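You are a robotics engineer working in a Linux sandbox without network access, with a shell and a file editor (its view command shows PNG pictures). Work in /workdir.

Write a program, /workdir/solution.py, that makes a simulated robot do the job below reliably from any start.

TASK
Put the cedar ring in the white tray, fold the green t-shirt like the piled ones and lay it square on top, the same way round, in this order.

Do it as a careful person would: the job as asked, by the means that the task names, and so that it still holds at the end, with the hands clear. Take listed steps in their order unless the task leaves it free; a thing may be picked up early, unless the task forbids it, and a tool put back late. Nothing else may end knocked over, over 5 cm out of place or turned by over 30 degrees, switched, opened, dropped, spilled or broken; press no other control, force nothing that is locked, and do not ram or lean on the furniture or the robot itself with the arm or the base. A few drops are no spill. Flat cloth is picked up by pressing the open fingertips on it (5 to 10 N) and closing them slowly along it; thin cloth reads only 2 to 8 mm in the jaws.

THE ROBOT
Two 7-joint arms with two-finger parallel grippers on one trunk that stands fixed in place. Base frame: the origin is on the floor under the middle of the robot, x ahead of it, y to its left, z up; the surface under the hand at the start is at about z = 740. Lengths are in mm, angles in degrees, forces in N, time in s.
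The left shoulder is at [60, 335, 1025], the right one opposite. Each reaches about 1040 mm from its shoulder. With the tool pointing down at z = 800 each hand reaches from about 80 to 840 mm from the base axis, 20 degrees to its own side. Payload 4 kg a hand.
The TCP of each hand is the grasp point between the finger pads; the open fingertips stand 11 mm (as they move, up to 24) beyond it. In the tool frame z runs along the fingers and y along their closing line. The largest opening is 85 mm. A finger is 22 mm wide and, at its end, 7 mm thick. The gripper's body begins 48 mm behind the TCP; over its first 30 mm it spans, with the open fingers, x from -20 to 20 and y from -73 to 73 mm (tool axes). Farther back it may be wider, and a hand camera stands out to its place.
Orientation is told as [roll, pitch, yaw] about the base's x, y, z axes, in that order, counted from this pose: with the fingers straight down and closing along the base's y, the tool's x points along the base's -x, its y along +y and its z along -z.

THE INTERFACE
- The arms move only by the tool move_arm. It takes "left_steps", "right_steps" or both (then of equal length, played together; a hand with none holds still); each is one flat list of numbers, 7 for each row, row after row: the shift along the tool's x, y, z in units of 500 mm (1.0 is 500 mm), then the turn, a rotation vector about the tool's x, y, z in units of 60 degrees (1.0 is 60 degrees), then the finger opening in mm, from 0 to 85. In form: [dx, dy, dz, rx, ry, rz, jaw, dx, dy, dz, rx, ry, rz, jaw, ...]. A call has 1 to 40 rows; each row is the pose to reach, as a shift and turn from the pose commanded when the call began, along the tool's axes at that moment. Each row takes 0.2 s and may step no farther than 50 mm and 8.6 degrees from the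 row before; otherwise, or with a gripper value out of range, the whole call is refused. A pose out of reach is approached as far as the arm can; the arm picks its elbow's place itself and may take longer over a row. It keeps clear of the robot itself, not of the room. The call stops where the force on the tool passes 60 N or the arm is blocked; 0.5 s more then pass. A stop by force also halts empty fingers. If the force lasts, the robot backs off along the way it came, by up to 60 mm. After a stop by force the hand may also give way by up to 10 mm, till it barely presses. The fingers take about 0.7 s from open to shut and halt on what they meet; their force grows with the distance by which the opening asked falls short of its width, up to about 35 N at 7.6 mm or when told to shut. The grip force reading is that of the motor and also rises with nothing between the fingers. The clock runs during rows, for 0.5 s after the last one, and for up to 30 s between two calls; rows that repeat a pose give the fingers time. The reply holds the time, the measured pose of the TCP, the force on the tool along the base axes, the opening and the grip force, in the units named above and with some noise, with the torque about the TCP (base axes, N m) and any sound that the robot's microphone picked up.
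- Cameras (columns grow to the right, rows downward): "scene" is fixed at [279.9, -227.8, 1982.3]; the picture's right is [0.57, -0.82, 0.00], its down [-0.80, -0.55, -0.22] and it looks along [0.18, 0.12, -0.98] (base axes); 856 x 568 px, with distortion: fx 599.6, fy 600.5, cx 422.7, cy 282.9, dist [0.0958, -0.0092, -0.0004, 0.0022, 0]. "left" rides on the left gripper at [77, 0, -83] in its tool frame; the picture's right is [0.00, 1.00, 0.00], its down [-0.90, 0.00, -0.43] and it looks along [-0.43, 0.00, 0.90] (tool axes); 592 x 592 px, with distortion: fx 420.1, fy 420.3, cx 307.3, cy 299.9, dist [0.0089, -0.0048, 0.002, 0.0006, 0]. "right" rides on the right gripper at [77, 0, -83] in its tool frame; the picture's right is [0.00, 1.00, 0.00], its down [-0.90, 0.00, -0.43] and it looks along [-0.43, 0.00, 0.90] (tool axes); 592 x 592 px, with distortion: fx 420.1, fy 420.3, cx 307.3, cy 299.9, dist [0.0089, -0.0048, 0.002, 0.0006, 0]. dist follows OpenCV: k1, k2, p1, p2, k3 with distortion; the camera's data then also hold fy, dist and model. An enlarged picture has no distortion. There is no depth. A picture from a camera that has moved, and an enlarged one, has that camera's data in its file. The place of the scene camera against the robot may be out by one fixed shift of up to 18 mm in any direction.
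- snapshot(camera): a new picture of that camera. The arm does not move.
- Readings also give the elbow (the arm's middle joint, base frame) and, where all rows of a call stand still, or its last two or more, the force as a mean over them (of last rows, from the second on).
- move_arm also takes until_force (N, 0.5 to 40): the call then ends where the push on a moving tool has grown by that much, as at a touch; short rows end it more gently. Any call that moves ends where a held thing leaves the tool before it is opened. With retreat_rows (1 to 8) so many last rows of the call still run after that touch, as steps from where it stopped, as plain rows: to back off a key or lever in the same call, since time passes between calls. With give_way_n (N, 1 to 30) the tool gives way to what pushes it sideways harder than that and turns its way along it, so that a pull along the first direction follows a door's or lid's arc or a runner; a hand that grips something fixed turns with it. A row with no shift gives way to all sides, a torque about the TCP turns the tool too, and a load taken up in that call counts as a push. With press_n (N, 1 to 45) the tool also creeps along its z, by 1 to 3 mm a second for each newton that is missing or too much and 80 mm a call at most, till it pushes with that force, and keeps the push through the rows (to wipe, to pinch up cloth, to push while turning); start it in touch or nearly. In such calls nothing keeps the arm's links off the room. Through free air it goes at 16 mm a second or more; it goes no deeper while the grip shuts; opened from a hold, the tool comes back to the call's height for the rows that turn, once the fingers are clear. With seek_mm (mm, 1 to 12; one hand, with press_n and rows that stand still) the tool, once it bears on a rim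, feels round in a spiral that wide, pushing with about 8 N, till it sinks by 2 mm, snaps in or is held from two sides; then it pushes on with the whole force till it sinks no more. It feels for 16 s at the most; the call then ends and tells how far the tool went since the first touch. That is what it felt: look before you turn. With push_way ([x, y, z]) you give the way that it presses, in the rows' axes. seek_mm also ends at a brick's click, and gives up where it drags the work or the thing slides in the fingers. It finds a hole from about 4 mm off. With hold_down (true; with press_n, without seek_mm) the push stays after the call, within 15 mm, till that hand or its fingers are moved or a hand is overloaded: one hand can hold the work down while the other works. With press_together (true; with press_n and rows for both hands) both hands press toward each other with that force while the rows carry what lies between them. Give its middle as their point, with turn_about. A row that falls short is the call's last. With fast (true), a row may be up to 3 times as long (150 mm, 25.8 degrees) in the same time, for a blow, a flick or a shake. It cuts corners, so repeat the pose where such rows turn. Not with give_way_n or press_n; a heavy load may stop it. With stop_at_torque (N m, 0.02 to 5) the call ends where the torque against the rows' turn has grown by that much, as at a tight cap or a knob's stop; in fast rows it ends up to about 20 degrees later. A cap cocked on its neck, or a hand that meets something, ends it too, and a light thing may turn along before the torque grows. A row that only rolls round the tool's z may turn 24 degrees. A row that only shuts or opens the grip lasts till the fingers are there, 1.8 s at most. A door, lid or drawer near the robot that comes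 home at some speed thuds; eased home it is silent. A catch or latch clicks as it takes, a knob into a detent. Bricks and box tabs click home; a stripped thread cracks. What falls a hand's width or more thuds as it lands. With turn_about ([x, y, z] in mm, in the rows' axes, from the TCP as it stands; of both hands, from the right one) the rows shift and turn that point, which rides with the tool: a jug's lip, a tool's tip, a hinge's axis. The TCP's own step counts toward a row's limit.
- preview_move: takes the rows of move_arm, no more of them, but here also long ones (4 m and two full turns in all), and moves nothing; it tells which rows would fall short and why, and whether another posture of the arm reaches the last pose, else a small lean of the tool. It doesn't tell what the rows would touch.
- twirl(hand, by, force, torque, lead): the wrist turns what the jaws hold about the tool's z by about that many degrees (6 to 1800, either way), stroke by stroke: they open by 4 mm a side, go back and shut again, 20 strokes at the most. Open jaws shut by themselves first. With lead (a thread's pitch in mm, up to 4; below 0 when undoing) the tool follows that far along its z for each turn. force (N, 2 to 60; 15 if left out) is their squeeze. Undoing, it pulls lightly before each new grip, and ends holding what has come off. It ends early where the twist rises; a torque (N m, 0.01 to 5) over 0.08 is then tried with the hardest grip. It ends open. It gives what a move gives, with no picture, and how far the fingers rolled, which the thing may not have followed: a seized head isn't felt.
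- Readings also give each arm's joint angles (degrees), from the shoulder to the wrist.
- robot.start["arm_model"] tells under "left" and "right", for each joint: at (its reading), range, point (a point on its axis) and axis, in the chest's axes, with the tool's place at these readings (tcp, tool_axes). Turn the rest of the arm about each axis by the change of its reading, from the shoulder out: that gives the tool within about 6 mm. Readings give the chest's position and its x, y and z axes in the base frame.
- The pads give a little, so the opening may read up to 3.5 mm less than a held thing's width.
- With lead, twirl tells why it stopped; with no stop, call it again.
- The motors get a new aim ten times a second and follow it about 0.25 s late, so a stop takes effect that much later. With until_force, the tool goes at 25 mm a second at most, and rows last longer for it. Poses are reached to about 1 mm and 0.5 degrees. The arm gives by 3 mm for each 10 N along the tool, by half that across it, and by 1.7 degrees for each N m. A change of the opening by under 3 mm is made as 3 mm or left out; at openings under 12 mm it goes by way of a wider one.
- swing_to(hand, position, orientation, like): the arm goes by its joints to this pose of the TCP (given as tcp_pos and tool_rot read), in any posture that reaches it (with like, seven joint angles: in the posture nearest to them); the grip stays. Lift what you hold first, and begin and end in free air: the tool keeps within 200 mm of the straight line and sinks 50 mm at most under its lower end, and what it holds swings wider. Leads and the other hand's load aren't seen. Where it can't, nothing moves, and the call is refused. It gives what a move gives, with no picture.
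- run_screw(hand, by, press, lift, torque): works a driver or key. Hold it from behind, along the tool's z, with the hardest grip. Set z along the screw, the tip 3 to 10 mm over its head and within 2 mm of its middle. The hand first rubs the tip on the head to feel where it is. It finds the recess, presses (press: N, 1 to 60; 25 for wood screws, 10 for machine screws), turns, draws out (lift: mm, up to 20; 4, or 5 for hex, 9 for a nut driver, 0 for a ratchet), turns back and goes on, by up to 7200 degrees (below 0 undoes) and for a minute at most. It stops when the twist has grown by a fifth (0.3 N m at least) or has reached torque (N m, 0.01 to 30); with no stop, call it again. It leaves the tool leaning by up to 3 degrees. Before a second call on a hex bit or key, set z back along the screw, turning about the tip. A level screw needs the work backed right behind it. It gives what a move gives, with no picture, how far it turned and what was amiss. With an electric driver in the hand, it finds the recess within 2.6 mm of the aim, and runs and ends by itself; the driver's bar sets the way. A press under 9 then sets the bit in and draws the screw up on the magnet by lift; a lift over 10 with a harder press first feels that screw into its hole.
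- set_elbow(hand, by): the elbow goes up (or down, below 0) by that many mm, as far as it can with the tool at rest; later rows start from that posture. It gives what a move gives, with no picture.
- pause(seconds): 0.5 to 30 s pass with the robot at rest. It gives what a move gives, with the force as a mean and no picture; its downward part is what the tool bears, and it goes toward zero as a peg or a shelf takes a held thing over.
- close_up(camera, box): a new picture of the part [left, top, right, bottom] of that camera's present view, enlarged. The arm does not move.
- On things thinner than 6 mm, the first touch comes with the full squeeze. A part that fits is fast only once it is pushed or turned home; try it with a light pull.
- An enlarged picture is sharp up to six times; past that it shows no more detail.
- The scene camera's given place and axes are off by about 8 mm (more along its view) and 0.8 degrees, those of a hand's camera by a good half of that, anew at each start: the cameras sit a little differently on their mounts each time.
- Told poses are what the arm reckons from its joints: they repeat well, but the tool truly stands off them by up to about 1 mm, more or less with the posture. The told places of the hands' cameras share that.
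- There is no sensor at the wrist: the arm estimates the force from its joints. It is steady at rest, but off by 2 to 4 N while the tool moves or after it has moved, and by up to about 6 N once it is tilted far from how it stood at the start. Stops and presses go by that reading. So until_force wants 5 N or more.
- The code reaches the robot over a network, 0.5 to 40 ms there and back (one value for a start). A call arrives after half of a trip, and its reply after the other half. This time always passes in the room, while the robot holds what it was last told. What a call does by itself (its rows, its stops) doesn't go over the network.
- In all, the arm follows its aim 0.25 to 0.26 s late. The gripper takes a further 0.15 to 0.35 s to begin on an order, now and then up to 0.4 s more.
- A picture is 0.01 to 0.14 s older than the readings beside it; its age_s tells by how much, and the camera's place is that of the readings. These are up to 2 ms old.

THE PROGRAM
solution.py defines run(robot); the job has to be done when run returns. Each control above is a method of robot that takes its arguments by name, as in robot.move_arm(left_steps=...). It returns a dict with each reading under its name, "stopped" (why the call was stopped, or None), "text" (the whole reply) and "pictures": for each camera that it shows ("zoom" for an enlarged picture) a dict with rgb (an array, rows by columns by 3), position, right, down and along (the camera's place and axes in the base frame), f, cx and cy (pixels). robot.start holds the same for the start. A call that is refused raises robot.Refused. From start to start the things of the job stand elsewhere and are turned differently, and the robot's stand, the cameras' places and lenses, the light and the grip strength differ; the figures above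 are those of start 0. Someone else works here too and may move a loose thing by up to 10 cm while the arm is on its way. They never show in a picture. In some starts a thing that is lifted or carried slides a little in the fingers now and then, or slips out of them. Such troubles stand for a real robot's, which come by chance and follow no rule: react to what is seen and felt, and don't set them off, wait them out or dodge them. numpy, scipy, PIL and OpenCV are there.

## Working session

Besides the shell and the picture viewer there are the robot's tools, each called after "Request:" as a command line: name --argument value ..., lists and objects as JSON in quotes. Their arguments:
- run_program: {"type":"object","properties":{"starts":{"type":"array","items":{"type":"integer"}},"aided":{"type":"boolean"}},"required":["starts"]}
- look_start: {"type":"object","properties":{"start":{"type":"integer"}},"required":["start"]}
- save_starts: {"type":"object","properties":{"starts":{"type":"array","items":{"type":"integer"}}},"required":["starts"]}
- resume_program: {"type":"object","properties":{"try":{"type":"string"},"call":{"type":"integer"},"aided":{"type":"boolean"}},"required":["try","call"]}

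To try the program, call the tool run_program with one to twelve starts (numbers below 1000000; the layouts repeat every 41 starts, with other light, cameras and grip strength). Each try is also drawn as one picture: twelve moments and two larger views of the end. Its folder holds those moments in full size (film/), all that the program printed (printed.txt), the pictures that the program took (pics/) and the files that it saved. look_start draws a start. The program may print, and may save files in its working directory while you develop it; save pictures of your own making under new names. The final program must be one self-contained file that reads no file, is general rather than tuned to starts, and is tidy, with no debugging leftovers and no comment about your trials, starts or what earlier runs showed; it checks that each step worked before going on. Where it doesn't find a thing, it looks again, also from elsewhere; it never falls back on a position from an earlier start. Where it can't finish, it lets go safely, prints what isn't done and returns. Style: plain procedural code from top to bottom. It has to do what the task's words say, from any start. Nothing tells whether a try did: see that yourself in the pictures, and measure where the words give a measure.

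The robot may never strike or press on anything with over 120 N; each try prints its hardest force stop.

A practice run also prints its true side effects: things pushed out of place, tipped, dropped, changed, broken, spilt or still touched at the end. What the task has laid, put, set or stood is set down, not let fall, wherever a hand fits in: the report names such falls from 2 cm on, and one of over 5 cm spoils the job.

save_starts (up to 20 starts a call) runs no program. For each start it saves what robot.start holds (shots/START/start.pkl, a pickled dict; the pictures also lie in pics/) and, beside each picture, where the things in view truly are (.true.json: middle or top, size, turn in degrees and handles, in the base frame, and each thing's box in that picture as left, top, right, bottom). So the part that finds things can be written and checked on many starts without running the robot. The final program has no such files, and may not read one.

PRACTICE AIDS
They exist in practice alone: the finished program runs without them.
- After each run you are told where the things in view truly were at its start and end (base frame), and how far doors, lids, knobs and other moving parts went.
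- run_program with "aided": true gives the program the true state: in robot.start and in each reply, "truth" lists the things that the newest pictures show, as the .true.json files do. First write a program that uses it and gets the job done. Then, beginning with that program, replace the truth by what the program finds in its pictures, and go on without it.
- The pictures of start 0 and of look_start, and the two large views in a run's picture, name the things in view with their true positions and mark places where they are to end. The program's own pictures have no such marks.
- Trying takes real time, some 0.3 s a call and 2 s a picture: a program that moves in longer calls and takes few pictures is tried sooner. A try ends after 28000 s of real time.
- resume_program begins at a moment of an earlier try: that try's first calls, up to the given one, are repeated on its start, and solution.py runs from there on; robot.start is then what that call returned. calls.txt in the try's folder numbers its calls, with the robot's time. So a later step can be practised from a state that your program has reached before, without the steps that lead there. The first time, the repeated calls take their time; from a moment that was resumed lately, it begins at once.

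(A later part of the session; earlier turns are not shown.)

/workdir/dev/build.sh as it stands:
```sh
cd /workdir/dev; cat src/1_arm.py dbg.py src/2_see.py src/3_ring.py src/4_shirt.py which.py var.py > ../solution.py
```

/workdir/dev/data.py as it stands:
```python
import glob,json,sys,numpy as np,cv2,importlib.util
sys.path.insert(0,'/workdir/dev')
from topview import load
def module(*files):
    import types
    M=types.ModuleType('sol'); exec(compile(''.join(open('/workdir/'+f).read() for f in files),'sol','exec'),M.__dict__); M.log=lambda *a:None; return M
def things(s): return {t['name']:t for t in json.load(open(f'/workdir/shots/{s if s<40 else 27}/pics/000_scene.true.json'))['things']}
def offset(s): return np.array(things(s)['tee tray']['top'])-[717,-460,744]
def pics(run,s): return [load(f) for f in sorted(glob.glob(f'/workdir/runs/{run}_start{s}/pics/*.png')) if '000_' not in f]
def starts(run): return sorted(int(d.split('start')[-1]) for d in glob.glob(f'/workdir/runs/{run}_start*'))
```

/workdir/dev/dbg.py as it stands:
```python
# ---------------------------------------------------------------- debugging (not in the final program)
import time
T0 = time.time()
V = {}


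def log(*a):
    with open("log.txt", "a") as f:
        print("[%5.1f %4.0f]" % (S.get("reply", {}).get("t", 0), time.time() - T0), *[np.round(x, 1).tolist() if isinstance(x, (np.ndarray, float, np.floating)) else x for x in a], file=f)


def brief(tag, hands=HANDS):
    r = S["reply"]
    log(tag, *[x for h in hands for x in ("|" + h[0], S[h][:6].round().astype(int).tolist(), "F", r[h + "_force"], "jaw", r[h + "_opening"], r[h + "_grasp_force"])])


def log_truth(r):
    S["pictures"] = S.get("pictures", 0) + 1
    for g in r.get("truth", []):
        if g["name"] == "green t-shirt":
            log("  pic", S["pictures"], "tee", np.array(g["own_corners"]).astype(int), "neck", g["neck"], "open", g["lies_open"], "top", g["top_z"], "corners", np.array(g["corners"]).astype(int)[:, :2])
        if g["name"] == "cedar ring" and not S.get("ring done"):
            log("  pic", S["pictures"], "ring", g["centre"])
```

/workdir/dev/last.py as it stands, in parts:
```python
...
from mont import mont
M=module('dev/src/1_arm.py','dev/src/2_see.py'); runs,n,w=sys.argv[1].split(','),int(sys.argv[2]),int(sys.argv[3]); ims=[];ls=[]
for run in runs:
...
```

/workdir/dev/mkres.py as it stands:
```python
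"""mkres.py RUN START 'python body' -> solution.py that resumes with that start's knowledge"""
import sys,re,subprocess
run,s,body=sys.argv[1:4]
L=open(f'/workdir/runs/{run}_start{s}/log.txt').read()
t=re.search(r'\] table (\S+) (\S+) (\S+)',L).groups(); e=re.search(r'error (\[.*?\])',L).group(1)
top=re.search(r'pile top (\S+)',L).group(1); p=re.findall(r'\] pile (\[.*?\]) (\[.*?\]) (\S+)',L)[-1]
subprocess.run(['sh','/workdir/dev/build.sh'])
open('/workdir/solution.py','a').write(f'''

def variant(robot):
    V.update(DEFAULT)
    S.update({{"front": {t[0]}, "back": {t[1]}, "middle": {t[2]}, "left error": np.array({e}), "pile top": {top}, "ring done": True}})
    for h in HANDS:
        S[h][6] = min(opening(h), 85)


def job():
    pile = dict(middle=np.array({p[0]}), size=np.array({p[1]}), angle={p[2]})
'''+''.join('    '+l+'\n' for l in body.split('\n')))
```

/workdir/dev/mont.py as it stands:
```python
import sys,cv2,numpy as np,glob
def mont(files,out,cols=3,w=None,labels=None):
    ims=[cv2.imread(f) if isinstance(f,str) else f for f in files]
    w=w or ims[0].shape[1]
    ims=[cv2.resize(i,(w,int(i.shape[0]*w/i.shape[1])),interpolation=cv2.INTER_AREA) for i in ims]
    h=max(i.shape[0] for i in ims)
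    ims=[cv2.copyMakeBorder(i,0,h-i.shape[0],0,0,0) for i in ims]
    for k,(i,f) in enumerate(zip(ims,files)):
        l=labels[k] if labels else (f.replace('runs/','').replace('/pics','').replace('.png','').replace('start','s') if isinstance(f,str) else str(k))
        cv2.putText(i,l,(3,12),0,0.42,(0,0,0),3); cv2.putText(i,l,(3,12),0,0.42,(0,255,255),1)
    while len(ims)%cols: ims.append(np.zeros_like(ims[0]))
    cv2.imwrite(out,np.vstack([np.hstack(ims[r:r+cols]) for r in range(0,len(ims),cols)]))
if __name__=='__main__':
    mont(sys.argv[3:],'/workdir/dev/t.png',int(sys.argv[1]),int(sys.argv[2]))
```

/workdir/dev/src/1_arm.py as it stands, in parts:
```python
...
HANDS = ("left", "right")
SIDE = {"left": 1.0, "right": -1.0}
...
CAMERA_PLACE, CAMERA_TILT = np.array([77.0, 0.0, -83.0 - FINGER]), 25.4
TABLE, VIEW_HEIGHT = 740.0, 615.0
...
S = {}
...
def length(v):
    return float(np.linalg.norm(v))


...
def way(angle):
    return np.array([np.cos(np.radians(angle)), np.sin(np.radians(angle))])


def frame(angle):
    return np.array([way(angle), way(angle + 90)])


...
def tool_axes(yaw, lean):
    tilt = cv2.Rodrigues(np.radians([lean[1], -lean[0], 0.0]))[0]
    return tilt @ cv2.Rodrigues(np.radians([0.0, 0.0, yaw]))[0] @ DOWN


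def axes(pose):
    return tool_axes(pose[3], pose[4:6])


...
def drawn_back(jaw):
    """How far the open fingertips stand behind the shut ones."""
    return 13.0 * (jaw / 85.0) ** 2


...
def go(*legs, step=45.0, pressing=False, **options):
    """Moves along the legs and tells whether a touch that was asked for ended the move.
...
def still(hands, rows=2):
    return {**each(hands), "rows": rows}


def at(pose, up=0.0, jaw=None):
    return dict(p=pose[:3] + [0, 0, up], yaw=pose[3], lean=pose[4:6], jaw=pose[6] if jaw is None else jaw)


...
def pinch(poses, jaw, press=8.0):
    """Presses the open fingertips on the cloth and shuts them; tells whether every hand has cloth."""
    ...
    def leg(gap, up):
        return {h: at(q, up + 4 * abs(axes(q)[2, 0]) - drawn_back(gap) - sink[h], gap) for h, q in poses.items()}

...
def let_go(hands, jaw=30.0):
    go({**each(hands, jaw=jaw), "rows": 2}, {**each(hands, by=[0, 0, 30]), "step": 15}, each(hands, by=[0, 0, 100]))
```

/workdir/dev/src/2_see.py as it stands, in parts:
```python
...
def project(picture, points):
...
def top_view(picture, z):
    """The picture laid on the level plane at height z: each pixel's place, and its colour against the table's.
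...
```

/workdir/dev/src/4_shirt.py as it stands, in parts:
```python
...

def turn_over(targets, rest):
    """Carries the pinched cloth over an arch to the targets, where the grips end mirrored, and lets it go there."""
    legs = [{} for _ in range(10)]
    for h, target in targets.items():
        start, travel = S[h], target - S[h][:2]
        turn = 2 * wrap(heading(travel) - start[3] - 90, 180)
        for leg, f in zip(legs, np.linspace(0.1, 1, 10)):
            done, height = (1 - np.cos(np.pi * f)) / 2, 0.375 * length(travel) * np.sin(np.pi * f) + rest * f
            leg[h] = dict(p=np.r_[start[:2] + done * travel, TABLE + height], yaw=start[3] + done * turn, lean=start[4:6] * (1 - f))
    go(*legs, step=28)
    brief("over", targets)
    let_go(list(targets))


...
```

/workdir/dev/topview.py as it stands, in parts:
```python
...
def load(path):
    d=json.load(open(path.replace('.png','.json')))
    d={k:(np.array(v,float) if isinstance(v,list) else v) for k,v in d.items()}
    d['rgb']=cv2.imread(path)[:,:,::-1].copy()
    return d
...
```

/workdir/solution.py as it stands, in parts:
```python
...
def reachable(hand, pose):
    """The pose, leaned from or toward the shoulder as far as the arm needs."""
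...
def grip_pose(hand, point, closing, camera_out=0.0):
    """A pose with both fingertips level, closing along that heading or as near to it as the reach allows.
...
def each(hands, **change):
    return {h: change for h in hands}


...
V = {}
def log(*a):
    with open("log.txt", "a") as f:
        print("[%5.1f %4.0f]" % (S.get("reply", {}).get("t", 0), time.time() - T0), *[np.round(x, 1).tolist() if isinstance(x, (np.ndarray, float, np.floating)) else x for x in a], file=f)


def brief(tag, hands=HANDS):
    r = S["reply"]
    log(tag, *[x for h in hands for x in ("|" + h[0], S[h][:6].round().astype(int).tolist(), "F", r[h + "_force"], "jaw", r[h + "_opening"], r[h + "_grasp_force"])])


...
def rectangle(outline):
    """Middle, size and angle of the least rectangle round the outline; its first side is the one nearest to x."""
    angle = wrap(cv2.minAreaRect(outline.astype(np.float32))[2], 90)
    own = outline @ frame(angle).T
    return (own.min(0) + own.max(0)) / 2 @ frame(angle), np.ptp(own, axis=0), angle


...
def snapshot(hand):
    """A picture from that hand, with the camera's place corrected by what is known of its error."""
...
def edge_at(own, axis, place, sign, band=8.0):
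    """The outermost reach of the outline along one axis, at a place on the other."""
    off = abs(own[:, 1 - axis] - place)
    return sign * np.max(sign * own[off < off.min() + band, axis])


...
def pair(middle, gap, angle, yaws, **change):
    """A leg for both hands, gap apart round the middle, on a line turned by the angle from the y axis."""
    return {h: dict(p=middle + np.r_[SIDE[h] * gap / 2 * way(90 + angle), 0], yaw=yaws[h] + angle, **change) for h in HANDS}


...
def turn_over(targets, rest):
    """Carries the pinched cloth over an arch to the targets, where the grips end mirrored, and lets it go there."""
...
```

View /workdir/dev/t.png

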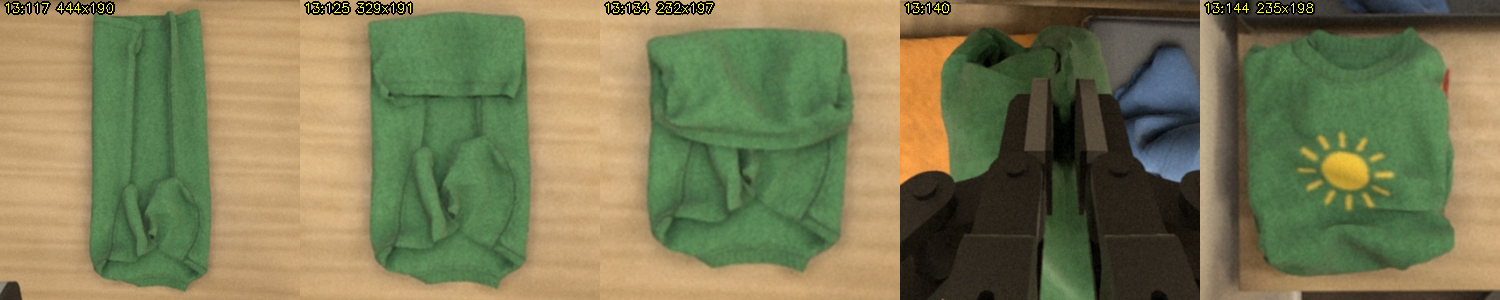

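```bash
cd /workdir/dev; python - <<'E'
p='src/1_arm.py'; s=open(p).read()
s=s.replace("at(q, up + 4 * abs(axes(q)[2, 0]) - drawn_back(gap) - sink[h], gap)","at(q, up + abs(axes(q)[2, :2]) @ [4, gap / 2] - drawn_back(gap) - sink[h], gap)")
open(p,'w').write(s)
E
cat > xb.py <<'E'
def stack_open(outline, pile, inside, jaw, tilt, side_in=18, press=12):
    middle, size, angle = rectangle(outline)
    R = frame(angle)
    own = (outline - middle) @ R.T
    poses, leans = {}, {"left": 22.0, "right": 47.0}
    for h in HANDS:
        across = edge_at(own, 1, 60 - size[0] / 2, SIDE[h]) * 0.96 - SIDE[h] * side_in
        point = [edge_at(own, 0, across, -1, 3) + inside, across] @ R + middle
        lean = leans[h] * R[1] + tilt * R[0]
        yaw = min(np.arange(250, 290, 0.5), key=lambda y: abs((tool_axes(y, lean)[:2, 1]) @ R[1]))
        poses[h] = np.r_[point, TABLE, yaw, lean, 0]
        log(h, "closing", axes(poses[h])[:, 1] * 100)
    log("packet", middle, size, angle)
    pinch(poses, jaw, press=press)
    start, gap = (S["left"] + S["right"])[:3] / 2, length((S["left"] - S["right"])[:2])
    top, P = S["pile top"], frame(pile["angle"])

    def leg(xy, z, turn):
        both = pair(np.r_[xy, z], gap, turn, dict.fromkeys(HANDS, 270.0))
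        return {h: dict(both[h], lean=leans[h] * way(turn + 90)) for h in HANDS}

    def over_pile(along, up):
        return leg(pile["middle"] + (along + 4) * P[0], top + up, pile["angle"])

    go(leg(start[:2] + 30 * R[0], TABLE + 90, angle), leg(start[:2] + 130 * R[0], TABLE + 240, angle), leg(start[:2] + 130 * R[0], TABLE + 300, angle),
       over_pile(-99, 245), still(HANDS, 3), step=30)
    brief("hung")
    S["robot"].snapshot(camera="left")
    go(over_pile(-110, 185), over_pile(25, 63), over_pile(70, 22), step=20)
    brief("placed")
    let_go(HANDS, 34)
E
python mkres.py 013 13 'fold_end(see_shirt()[0], 232, 34, 22)
stack_open(see_shirt()[0], pile, 28, 46, 8)
result(pile)'; cat xb.py >> ../solution.py
```

```text
(no output)
```

Request:
resume_program --try "013_start13" --call 88 --aided true

```text
start 13: the program ran to its end; ended at 261 s after 18 calls; force stops 0; side effects: none; picture: runs/015_start13/film.png
truly, at the start (base frame, mm): cedar ring middle [485.0, 455.0, 790.0], turned -81.0 degrees; tee tray top [717.0, -460.0, 744.0], turned -90.0 degrees; green t-shirt middle [568.0, 4.0, 772.0], its own corners (two of the hem, then the upper outer ends) [[489.0, 0.0, 741.0], [561.0, 9.0, 741.0], [617.0, -94.0, 741.0], [513.0, 81.0, 741.0]], the middle of its top edge [652.0, -18.0, 745.0], 20% lying open; folded orange t-shirt middle [486.0, 460.0, 771.0], turned -89.0 degrees; folded red t-shirt middle [485.0, 452.0, 750.0], turned -91.0 degrees; blue shorts middle [721.0, 430.0, 775.0], its own corners (two of the hem, then the upper outer ends) [[672.0, 446.0, 745.0], [714.0, 330.0, 745.0], [755.0, 379.0, 745.0], [752.0, 423.0, 745.0]], the middle of its top edge [815.0, 459.0, 749.0], 26% lying open; tub middle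 [717.0, 430.0, 777.0], turned -90.0 degrees
truly, at the end (base frame, mm): cedar ring middle [699.0, -470.0, 752.0], turned -73.0 degrees; tee tray top [717.0, -460.0, 744.0], turned -90.0 degrees; green t-shirt middle [490.0, 462.0, 800.0], its own corners (two of the hem, then the upper outer ends) [[567.0, 493.0, 785.0], [543.0, 419.0, 785.0], [513.0, 462.0, 803.0], [538.0, 459.0, 784.0]], the middle of its top edge [546.0, 455.0, 805.0], 26% lying open; cedar block middle [445.0, -485.0, 779.0], turned -73.0 degrees; brush middle [520.0, -485.0, 784.0], turned -88.0 degrees; folded grey shorts middle [486.0, -482.0, 763.0], turned -89.0 degrees; folded black shorts middle [473.0, -492.0, 747.0], turned -91.0 degrees
```

```bash
cd /workdir/dev; cut -c14-250 ../runs/015_start13/log.txt | tail -12; python last.py 015 3 330 && echo ok
```

```text
shut [0.  0.8] |l [793, 81, 741, 315, 10, -10] F [-0.9, 0.3, 8.0] jaw 2.7 32.5 |r [802, -68, 740, 45, 11, 11] F [2.3, 3.3, 3.9] jaw 2.0 31.8
over |l [432, 82, 762, 225, 0, 0] F [0.3, 1.5, 1.5] jaw 2.4 31.5 |r [421, -69, 762, 135, 0, 0] F [3.1, 1.6, -2.7] jaw 2.0 32.3
  pic 2 tee [[446, 28, 769], [459, -41, 750], [473, 5, 753], [447, -4, 759]] neck [384.0, -4.0, 743.0] open 0.3 top 789.0 corners [[603, -84], [602, 93], [407, 87], [405, -85]]
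left closing [98.9, -0.2, 14.6]
right closing [98.4, -0.0, 18.1]
packet [493.5, 2.6] [229.6, 197.0] 0.0
touch |l [425, 74, 741, 272, 8, 22] F [1.0, 0.1, 6.7] jaw 46.9 0.9 |r [423, -71, 743, 274, 8, 47] F [0.0, 1.9, 14.4] jaw 47.3 2.4
shut [ 2.1 -1.2] |l [425, 74, 739, 272, 8, 22] F [2.5, -0.2, 13.7] jaw 13.6 6.4 |r [423, -71, 744, 274, 8, 47] F [3.5, 1.8, 15.4] jaw 7.5 13.0
hung |l [387, 530, 1028, 272, -1, 22] F [0.2, 0.4, -0.4] jaw 7.1 11.9 |r [391, 385, 1026, 272, -2, 47] F [3.5, 3.7, -1.2] jaw 6.1 9.4
placed |l [555, 536, 804, 272, -1, 22] F [-0.3, 0.5, 1.2] jaw 7.1 12.2 |r [559, 390, 804, 272, -2, 47] F [3.2, 2.1, 1.4] jaw 6.5 9.1
  pic 3 tee [[567, 493, 785], [543, 419, 785], [513, 462, 803], [538, 459, 784]] neck [546.0, 455.0, 805.0] open 0.3 top 829.0 corners [[594, 389], [596, 550], [406, 552], [417, 368]]
result [20.4, 3.9] [195.0, 198.3] -1.8
ok
```

View /workdir/dev/t.png

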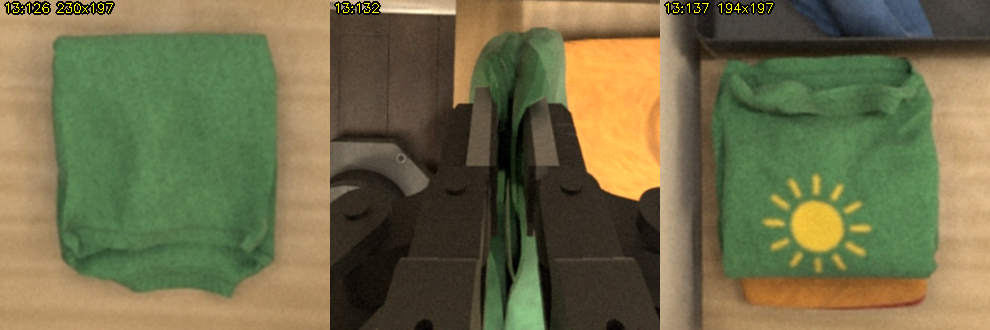

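```bash
cd /workdir/dev; cat > xb.py <<'E'
def fold_collar(outline, length_, side_in, inside, closing, jaw):
    middle, size, angle = rectangle(outline)
    R = frame(angle)
    own = (outline - middle) @ R.T
    poses, targets = {}, {}
    for h in HANDS:
        across = edge_at(own, 1, 60 - size[0] / 2, SIDE[h]) * 0.97 - SIDE[h] * side_in
        point = np.array([edge_at(own, 0, across, -1, 3) + inside, across])
        poses[h] = grip_pose(h, np.r_[point @ R + middle, TABLE], angle - SIDE[h] * closing, 70)
        targets[h] = [2 * length_ - size[0] + V["allow"] - point[0], point[1]] @ R + middle
    log("strip", middle, size, angle)
    pinch(poses, jaw)
    turn_over(targets, 18)


def stack_side(outline, pile, back, inside, jaw, tilt, press=12):
    middle, size, angle = rectangle(outline)
    R = frame(angle)
    own = (outline - middle) @ R.T
    poses = {}
    for h in HANDS:
        along = size[0] / 2 - back
        point = [along, edge_at(own, 1, along, SIDE[h]) * 0.97 - SIDE[h] * inside] @ R + middle
        poses[h] = grip_pose(h, np.r_[point, TABLE], angle + 90)
        poses[h][4:6] -= SIDE[h] * tilt * R[1]
        poses[h] = reachable(h, poses[h])
    log("packet", middle, size, angle)
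    pinch(poses, jaw, press=press)
    start, gap = (S["left"] + S["right"])[:3] / 2, length((S["left"] - S["right"])[:2])
    top, P = S["pile top"], frame(pile["angle"])
    hang = size[0] - back

    def leg(xy, z, turn, leans):
        both = pair(np.r_[xy, z], gap, turn, dict.fromkeys(HANDS, 180.0))
        return {h: dict(both[h], lean=lean * way(turn + 90)) for h, lean in zip(HANDS, leans)}

    def over_pile(along, up):
        return leg(pile["middle"] + (along + 4) * P[0], top + up, pile["angle"], (0, 40))

    go(leg(start[:2] - 20 * R[0], TABLE + 70, angle, (-10, 10)), leg(start[:2] - 120 * R[0], TABLE + hang + 20, angle, (-10, 15)), leg(start[:2] - 140 * R[0], TABLE + hang + 90, angle, (-10, 20)),
       over_pile(-99, hang + 45), still(HANDS, 3), step=30)
    brief("hung")
    S["robot"].snapshot(camera="left")
    end = size[0] / 2 - back
    go(over_pile(-105, hang - 10), over_pile(end - 45, 60), over_pile(end, 18), step=20)
    brief("placed")
    go({**each(HANDS, jaw=34), "rows": 2}, {**{h: dict(by=-35 * axes(S[h])[:, 2] + [0, 0, 10]) for h in HANDS}, "step": 15}, each(HANDS, by=[0, 0, 100]))
E
python mkres.py 013 13 'fold_collar(see_shirt()[0], 220, 16, 7, 0, 32)
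stack_side(see_shirt()[0], pile, 52, 16, 50, 10)
result(pile)'; cat xb.py >> ../solution.py
```

```text
(no output)
```

Request:
resume_program --try "013_start13" --call 88 --aided true

```text
start 13: the program ran to its end; ended at 261 s after 18 calls; force stops 0; side effects: none; picture: runs/016_start13/film.png
truly, at the start (base frame, mm): cedar ring middle [485.0, 455.0, 790.0], turned -81.0 degrees; tee tray top [717.0, -460.0, 744.0], turned -90.0 degrees; green t-shirt middle [568.0, 4.0, 772.0], its own corners (two of the hem, then the upper outer ends) [[489.0, 0.0, 741.0], [561.0, 9.0, 741.0], [617.0, -94.0, 741.0], [513.0, 81.0, 741.0]], the middle of its top edge [652.0, -18.0, 745.0], 20% lying open; folded orange t-shirt middle [486.0, 460.0, 771.0], turned -89.0 degrees; folded red t-shirt middle [485.0, 452.0, 750.0], turned -91.0 degrees; blue shorts middle [721.0, 430.0, 775.0], its own corners (two of the hem, then the upper outer ends) [[672.0, 446.0, 745.0], [714.0, 330.0, 745.0], [755.0, 379.0, 745.0], [752.0, 423.0, 745.0]], the middle of its top edge [815.0, 459.0, 749.0], 26% lying open; tub middle [717.0, 430.0, 777.0], turned -90.0 degrees
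truly, at the end (base frame, mm): cedar ring middle [699.0, -470.0, 752.0], turned -73.0 degrees; tee tray top [717.0, -460.0, 744.0], turned -90.0 degrees; green t-shirt middle [464.0, 451.0, 798.0], its own corners (two of the hem, then the upper outer ends) [[424.0, 412.0, 783.0], [540.0, 439.0, 789.0], [472.0, 414.0, 802.0], [468.0, 551.0, 776.0]], the middle of its top edge [598.0, 463.0, 783.0], 32% lying open; cedar block middle [445.0, -485.0, 779.0], turned -73.0 degrees; brush middle [520.0, -485.0, 784.0], turned -88.0 degrees; folded grey shorts middle [486.0, -482.0, 763.0], turned -89.0 degrees; folded black shorts middle [473.0, -492.0, 747.0], turned -91.0 degrees
```

```bash
cd /workdir/dev; cut -c14-250 ../runs/016_start13/log.txt | tail -12; python last.py 016 3 330 && echo ok
```

```text
strip [590.9, 1.7] [443.3, 189.1] 0.0
touch |l [396, 77, 738, 270, 0, 0] F [0.7, 3.0, 9.9] jaw 32.3 1.4 |r [394, -72, 738, 90, 0, 0] F [2.3, -0.9, 9.5] jaw 32.3 2.0
shut [-0.4 -0.9] |l [396, 77, 740, 270, 0, 0] F [0.2, 2.1, 9.0] jaw 2.0 32.5 |r [394, -72, 741, 90, 0, 0] F [2.0, 1.2, 4.8] jaw 2.7 31.8
over |l [804, 77, 759, 270, 13, -4] F [1.6, 1.8, 1.1] jaw 1.7 31.5 |r [806, -73, 757, 90, 14, 5] F [3.8, 2.7, -0.2] jaw 2.4 32.3
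  pic 2 tee [[771, 11, 753], [789, -25, 749], [713, -33, 754], [674, 63, 750]] neck [838.0, -6.0, 748.0] open 0.3 top 783.0 corners [[822, -86], [810, 87], [619, 98], [618, -96]]
packet [725.8, 0.9] [233.1, 200.5] 0.6
touch |l [789, 82, 741, 181, 12, -10] F [0.1, 2.7, 5.3] jaw 50.3 0.9 |r [791, -71, 741, 181, 14, 10] F [3.1, 2.2, 2.4] jaw 50.3 0.3
shut [2.8 3.2] |l [789, 82, 738, 181, 12, -10] F [0.8, -2.8, 8.5] jaw 4.8 32.1 |r [791, -71, 738, 181, 14, 10] F [3.9, 8.1, 9.3] jaw 8.2 16.6
hung |l [388, 529, 1008, 182, 0, -1] F [0.3, -6.7, -0.5] jaw 4.8 31.7 |r [390, 385, 1008, 182, -1, 40] F [2.0, 10.8, -2.8] jaw 6.5 17.5
placed |l [551, 537, 800, 182, 0, 0] F [-0.5, -11.9, 2.8] jaw 4.8 31.1 |r [554, 389, 802, 182, -1, 40] F [2.4, 13.6, -1.0] jaw 6.5 17.1
  pic 3 tee [[424, 412, 783], [540, 439, 789], [472, 414, 802], [468, 551, 776]] neck [598.0, 463.0, 783.0] open 0.3 top 829.0 corners [[590, 388], [577, 544], [364, 547], [397, 341]]
result [-1.4, -1.6] [240.4, 220.0] 5.3
ok
```

View /workdir/dev/t.png

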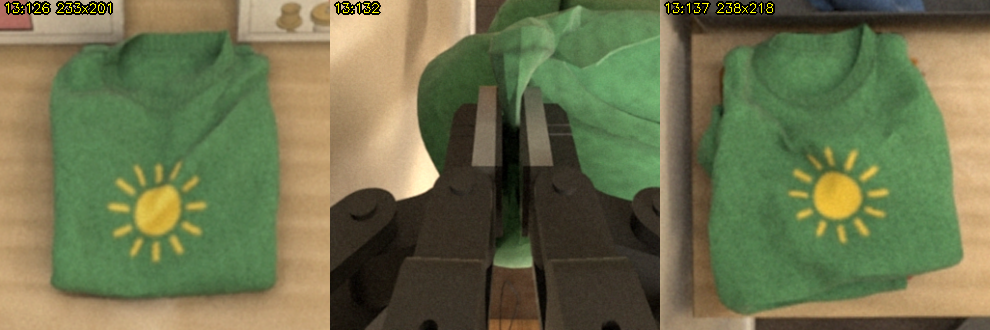

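```bash
cd /workdir/dev; python - <<'E'
s=open('xb.py').read()
s=s.replace('lean=lean * way(turn + 90))','lean=lean * way(turn + 90) + 20 * way(turn))').replace('both = pair(np.r_[xy, z], gap, turn','both = pair(np.r_[xy, z], gap - 4 * (leans[1] > 30), turn')
open('xb.py','w').write(s)
E
python mkres.py 013 13 'fold_collar(see_shirt()[0], 216, 16, 7, 0, 32)
stack_side(see_shirt()[0], pile, 70, 25, 62, 10)
result(pile)'; cat xb.py >> ../solution.py
```

```text
(no output)
```

Request:
resume_program --try "013_start13" --call 88 --aided true

```text
start 13: the program ran to its end; ended at 262 s after 18 calls; force stops 0; side effects: none; picture: runs/017_start13/film.png
truly, at the start (base frame, mm): cedar ring middle [485.0, 455.0, 790.0], turned -81.0 degrees; tee tray top [717.0, -460.0, 744.0], turned -90.0 degrees; green t-shirt middle [568.0, 4.0, 772.0], its own corners (two of the hem, then the upper outer ends) [[489.0, 0.0, 741.0], [561.0, 9.0, 741.0], [617.0, -94.0, 741.0], [513.0, 81.0, 741.0]], the middle of its top edge [652.0, -18.0, 745.0], 20% lying open; folded orange t-shirt middle [486.0, 460.0, 771.0], turned -89.0 degrees; folded red t-shirt middle [485.0, 452.0, 750.0], turned -91.0 degrees; blue shorts middle [721.0, 430.0, 775.0], its own corners (two of the hem, then the upper outer ends) [[672.0, 446.0, 745.0], [714.0, 330.0, 745.0], [755.0, 379.0, 745.0], [752.0, 423.0, 745.0]], the middle of its top edge [815.0, 459.0, 749.0], 26% lying open; tub middle [717.0, 430.0, 777.0], turned -90.0 degrees
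truly, at the end (base frame, mm): cedar ring middle [699.0, -470.0, 752.0], turned -73.0 degrees; tee tray top [717.0, -460.0, 744.0], turned -90.0 degrees; green t-shirt middle [468.0, 461.0, 796.0], its own corners (two of the hem, then the upper outer ends) [[542.0, 476.0, 794.0], [553.0, 439.0, 791.0], [479.0, 449.0, 787.0], [405.0, 516.0, 792.0]], the middle of its top edge [594.0, 460.0, 783.0], 28% lying open; cedar block middle [445.0, -485.0, 779.0], turned -73.0 degrees; brush middle [520.0, -485.0, 784.0], turned -88.0 degrees; folded grey shorts middle [486.0, -482.0, 763.0], turned -89.0 degrees; folded black shorts middle [473.0, -492.0, 747.0], turned -91.0 degrees
```

```bash
cd /workdir/dev; cut -c14-250 ../runs/017_start13/log.txt | tail -8; python last.py 017 3 330 && echo ok
```

```text
  pic 2 tee [[768, 9, 752], [785, -23, 750], [713, -14, 749], [638, 47, 749]] neck [825.0, -3.0, 742.0] open 0.3 top 797.0 corners [[816, -85], [793, 80], [614, 97], [618, -96]]
packet [718.8, -0.5] [235.3, 195.1] 0.0
touch |l [766, 68, 739, 180, 10, -10] F [0.0, 2.1, 4.5] jaw 62.6 0.8 |r [766, -66, 739, 180, 10, 10] F [1.7, 1.1, 2.2] jaw 62.9 1.0
shut [3.1 3.7] |l [766, 68, 738, 180, 10, -10] F [1.5, -5.4, 8.1] jaw 8.2 19.6 |r [766, -66, 737, 180, 10, 10] F [4.5, 7.3, 8.9] jaw 8.5 31.4
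hung |l [384, 516, 992, 182, 20, 0] F [1.8, -4.8, 0.3] jaw 7.1 18.2 |r [388, 395, 993, 183, 18, 41] F [3.7, 11.0, -0.8] jaw 7.1 30.0
placed |l [533, 526, 800, 182, 20, 0] F [0.8, -7.7, 2.0] jaw 7.5 18.7 |r [536, 400, 801, 182, 18, 41] F [0.7, 12.4, -1.1] jaw 7.1 29.6
  pic 3 tee [[542, 476, 794], [553, 439, 791], [479, 449, 787], [405, 516, 792]] neck [594.0, 460.0, 783.0] open 0.3 top 836.0 corners [[584, 372], [557, 548], [377, 556], [387, 359]]
result [-1.4, 0.1] [226.6, 198.6] 0.7
ok
```

View /workdir/dev/t.png

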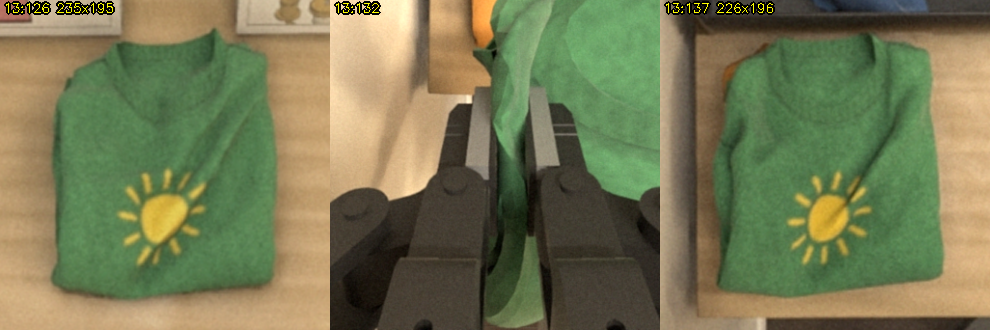

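```bash
cd /workdir/dev
cat >> dbg.py <<'E'
def stereo(xy):
    for dy in (-60, 60):
        lean = -CAMERA_TILT * way(180)
        place = np.r_[xy[0] - 25, xy[1] + dy - 20 * (xy[1] - S["middle"] > 300), TABLE + 420] - tool_axes(180, lean) @ CAMERA_PLACE
        go({"left": dict(p=place, yaw=180, lean=lean, jaw=85)})
        S["robot"].snapshot(camera="left")


E
cat > hm.py <<'E'
"""hm.py RUNS width [starts] [cols] [pair index from the end]: picture and height map from the stereo pairs"""
from data import *
from mont import mont
M=module('dev/src/1_arm.py','dev/src/2_see.py'); runs,w=sys.argv[1].split(','),int(sys.argv[2]); ims=[];ls=[]
def height(a,b):
    M.S.clear(); a['camera']='left'; 
    v=M.top_view(a,760); m=v['green']; n,lab,st,cen=cv2.connectedComponentsWithStats(m.astype(np.uint8)); k=1+st[1:,4].argmax(); c=v['places'][lab==k].mean(0)
    base=782 if a['position'][1]-a['off']>300 else 740
    t=np.linspace(140,-140,280); G=np.dstack(np.meshgrid(t,t,indexing='ij'))+c
    def prep(p):
        g=np.log(p['rgb'].astype(np.float32).sum(2)+10); h=cv2.GaussianBlur(g,(0,0),0.8)-cv2.GaussianBlur(g,(0,0),4)
        return h/np.sqrt(cv2.GaussianBlur(h*h,(0,0),3)+1e-5)
    A,B=prep(a),prep(b); zs=np.arange(base-10,base+75,1.5); sc=[]
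    for z in zs:
        P=np.dstack([G,np.full((280,280),z)]); x,y=[cv2.remap(I,*M.project(p,P),cv2.INTER_LINEAR) for I,p in((A,a),(B,b))]
        sc.append(cv2.GaussianBlur(x*y,(0,0),5))
    Z=cv2.medianBlur(zs[np.argmax(sc,0)].astype(np.float32),5)
    rgb=[cv2.remap(p['rgb'],*M.project(p,np.dstack([G,Z])),cv2.INTER_LINEAR).astype(np.float32) for p in (a,b)]
    mask=np.all([(r[...,1]>1.12*r[...,0])|((r[...,1]>1.9*r[...,2])&(r[...,1]>.75*r[...,0])) for r in rgb],0)
    mask=cv2.morphologyEx(cv2.morphologyEx(mask.astype(np.uint8),cv2.MORPH_CLOSE,np.ones((7,7))),cv2.MORPH_OPEN,np.ones((5,5)))
    inner=cv2.erode(mask,np.ones((21,21)))>0; h=Z-base; q=np.percentile(h[inner],[5,50,95,99.5])
    pic=cv2.remap(a['rgb'],*M.project(a,np.dstack([G,np.full((280,280),base+q[1])])),cv2.INTER_LINEAR)[...,::-1].astype(np.float32)
    pic=np.clip(pic*125/np.median(pic[90:190,90:190,1]),0,255).astype(np.uint8)
    col=cv2.applyColorMap(np.clip(h*255/60,0,255).astype(np.uint8),cv2.COLORMAP_TURBO)*mask[...,None]
    return pic,col,'%.0f/%.0f/%.0f/%.0f sd%.1f'%(*q,h[inner].std())
for run in runs:
  for s in (sys.argv[3].split(',') if len(sys.argv)>3 and sys.argv[3]!='-' else starts(run)):
    P=[load(f) for f in sorted(glob.glob(f'/workdir/runs/{run}_start{s}/pics/*_left.png')) if '000_' not in f]
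    P=[dict(p,off=offset(int(s)%41)[1]) for p in P if abs(p['position'][2]-1160)<6 and p['along'][2]<-.99]
    pairs=list(zip(P[::2],P[1::2]))
    for a,b in (pairs if len(sys.argv)<6 else pairs[int(sys.argv[5]):][:1]):
        pic,col,lab=height(a,b); ims+=[pic,col]; ls+=[f'{run}:{s}',lab]; print(run,s,lab)
mont(ims,'t.png',int(sys.argv[4]) if len(sys.argv)>4 else 6,w,ls)
E
python - <<'E'
p='src/4_shirt.py'; s=open(p).read()
s=s.replace('def turn_over(targets, rest):','def turn_over(targets, rest, arch=0.375, step=28):').replace('0.375 * length(travel) * np.sin','arch * length(travel) * np.sin').replace('go(*legs, step=28)','go(*legs, step=step)')
open(p,'w').write(s)
s=open('xb.py').read()
s=s.replace('closing, jaw):','closing, jaw, arch, step):').replace('turn_over(targets, 18)','turn_over(targets, 18, arch, step)')
open('xb.py','w').write(s)
E
python mkres.py 013 13 'fold_collar(see_shirt()[0], 216, 16, 7, 0, 32, 0.17, 28)
stereo(centroid(see_shirt()[0]))'; cat xb.py >> ../solution.py
```

```text
(no output)
```

Request:
resume_program --try "013_start13" --call 88 --aided true

```text
start 13: the program ran to its end; ended at 236 s after 13 calls; force stops 0; side effects: none; picture: runs/018_start13/film.png
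truly, at the start (base frame, mm): cedar ring middle [485.0, 455.0, 790.0], turned -81.0 degrees; tee tray top [717.0, -460.0, 744.0], turned -90.0 degrees; green t-shirt middle [568.0, 4.0, 772.0], its own corners (two of the hem, then the upper outer ends) [[489.0, 0.0, 741.0], [561.0, 9.0, 741.0], [617.0, -94.0, 741.0], [513.0, 81.0, 741.0]], the middle of its top edge [652.0, -18.0, 745.0], 20% lying open; folded orange t-shirt middle [486.0, 460.0, 771.0], turned -89.0 degrees; folded red t-shirt middle [485.0, 452.0, 750.0], turned -91.0 degrees; blue shorts middle [721.0, 430.0, 775.0], its own corners (two of the hem, then the upper outer ends) [[672.0, 446.0, 745.0], [714.0, 330.0, 745.0], [755.0, 379.0, 745.0], [752.0, 423.0, 745.0]], the middle of its top edge [815.0, 459.0, 749.0], 26% lying open; tub middle [717.0, 430.0, 777.0], turned -90.0 degrees
truly, at the end (base frame, mm): cedar ring middle [699.0, -470.0, 752.0], turned -73.0 degrees; tee tray top [717.0, -460.0, 744.0], turned -90.0 degrees; green t-shirt middle [710.0, -4.0, 755.0], its own corners (two of the hem, then the upper outer ends) [[794.0, 18.0, 752.0], [818.0, -25.0, 763.0], [723.0, -4.0, 761.0], [723.0, 11.0, 744.0]], the middle of its top edge [816.0, -5.0, 753.0], 27% lying open; cedar block middle [445.0, -485.0, 779.0], turned -73.0 degrees; brush middle [520.0, -485.0, 784.0], turned -88.0 degrees; folded grey shorts middle [486.0, -482.0, 763.0], turned -89.0 degrees; folded black shorts middle [473.0, -492.0, 747.0], turned -91.0 degrees; box leaflet middle [929.0, 245.0, 873.0], turned -90.0 degrees
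```

```bash
cd /workdir/dev; python mkres.py 013 13 'fold_end(see_shirt()[0], 222, 34, 22)
stereo(centroid(see_shirt()[0]))
V.update(fold_in=8, fold_jaw=44)
stack(see_shirt()[0], pile)
result(pile)
stereo(pile["middle"])'
```

```text
(no output)
```

Request:
resume_program --try "013_start13" --call 88 --aided true

```text
start 13: the program ran to its end; ended at 272 s after 28 calls; force stops 0; side effects: none; picture: runs/019_start13/film.png
truly, at the start (base frame, mm): cedar ring middle [485.0, 455.0, 790.0], turned -81.0 degrees; tee tray top [717.0, -460.0, 744.0], turned -90.0 degrees; green t-shirt middle [568.0, 4.0, 772.0], its own corners (two of the hem, then the upper outer ends) [[489.0, 0.0, 741.0], [561.0, 9.0, 741.0], [617.0, -94.0, 741.0], [513.0, 81.0, 741.0]], the middle of its top edge [652.0, -18.0, 745.0], 20% lying open; folded orange t-shirt middle [486.0, 460.0, 771.0], turned -89.0 degrees; folded red t-shirt middle [485.0, 452.0, 750.0], turned -91.0 degrees; blue shorts middle [721.0, 430.0, 775.0], its own corners (two of the hem, then the upper outer ends) [[672.0, 446.0, 745.0], [714.0, 330.0, 745.0], [755.0, 379.0, 745.0], [752.0, 423.0, 745.0]], the middle of its top edge [815.0, 459.0, 749.0], 26% lying open; tub middle [717.0, 430.0, 777.0], turned -90.0 degrees
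truly, at the end (base frame, mm): cedar ring middle [699.0, -470.0, 752.0], turned -73.0 degrees; tee tray top [717.0, -460.0, 744.0], turned -90.0 degrees; green t-shirt middle [460.0, 464.0, 795.0], its own corners (two of the hem, then the upper outer ends) [[503.0, 580.0, 742.0], [492.0, 351.0, 742.0], [492.0, 460.0, 806.0], [536.0, 462.0, 787.0]], the middle of its top edge [587.0, 462.0, 783.0], 32% lying open; folded orange t-shirt middle [486.0, 460.0, 771.0], turned -89.0 degrees; folded red t-shirt middle [485.0, 452.0, 750.0], turned -91.0 degrees; cedar block middle [445.0, -485.0, 779.0], turned -73.0 degrees; brush middle [520.0, -485.0, 784.0], turned -88.0 degrees; folded grey shorts middle [486.0, -482.0, 763.0], turned -89.0 degrees; folded black shorts middle [473.0, -492.0, 747.0], turned -91.0 degrees; blue shorts middle [721.0, 430.0, 775.0], its own corners (two of the hem, then the upper outer ends) [[672.0, 446.0, 745.0], [714.0, 330.0, 745.0], [755.0, 379.0, 745.0], [752.0, 423.0, 745.0]], the middle of its top edge [815.0, 459.0, 749.0], 26% lying open; tub middle [717.0, 430.0, 777.0], turned -90.0 degrees
```

```bash
cd /workdir/dev; grep -h "pic 2" ../runs/01[89]_start13/log.txt | cut -c14-200; python hm.py 018,019 280 && echo ok
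```

```text
  pic 2 tee [[794, 18, 752], [818, -25, 763], [723, -4, 761], [723, 11, 744]] neck [816.0, -5.0, 753.0] open 0.3 top 787.0 corners [[825, -77], [808, 95], [613, 83], [634, -110]]
  pic 2 tee [[423, 31, 765], [428, -38, 752], [472, 4, 752], [446, -5, 761]] neck [383.0, -5.0, 744.0] open 0.3 top 790.0 corners [[590, 92], [397, 85], [377, -55], [589, -86]]
018 13 17/32/46/48 sd8.8
019 13 14/40/52/54 sd11.4
019 13 6/32/46/70 sd13.4
ok
```

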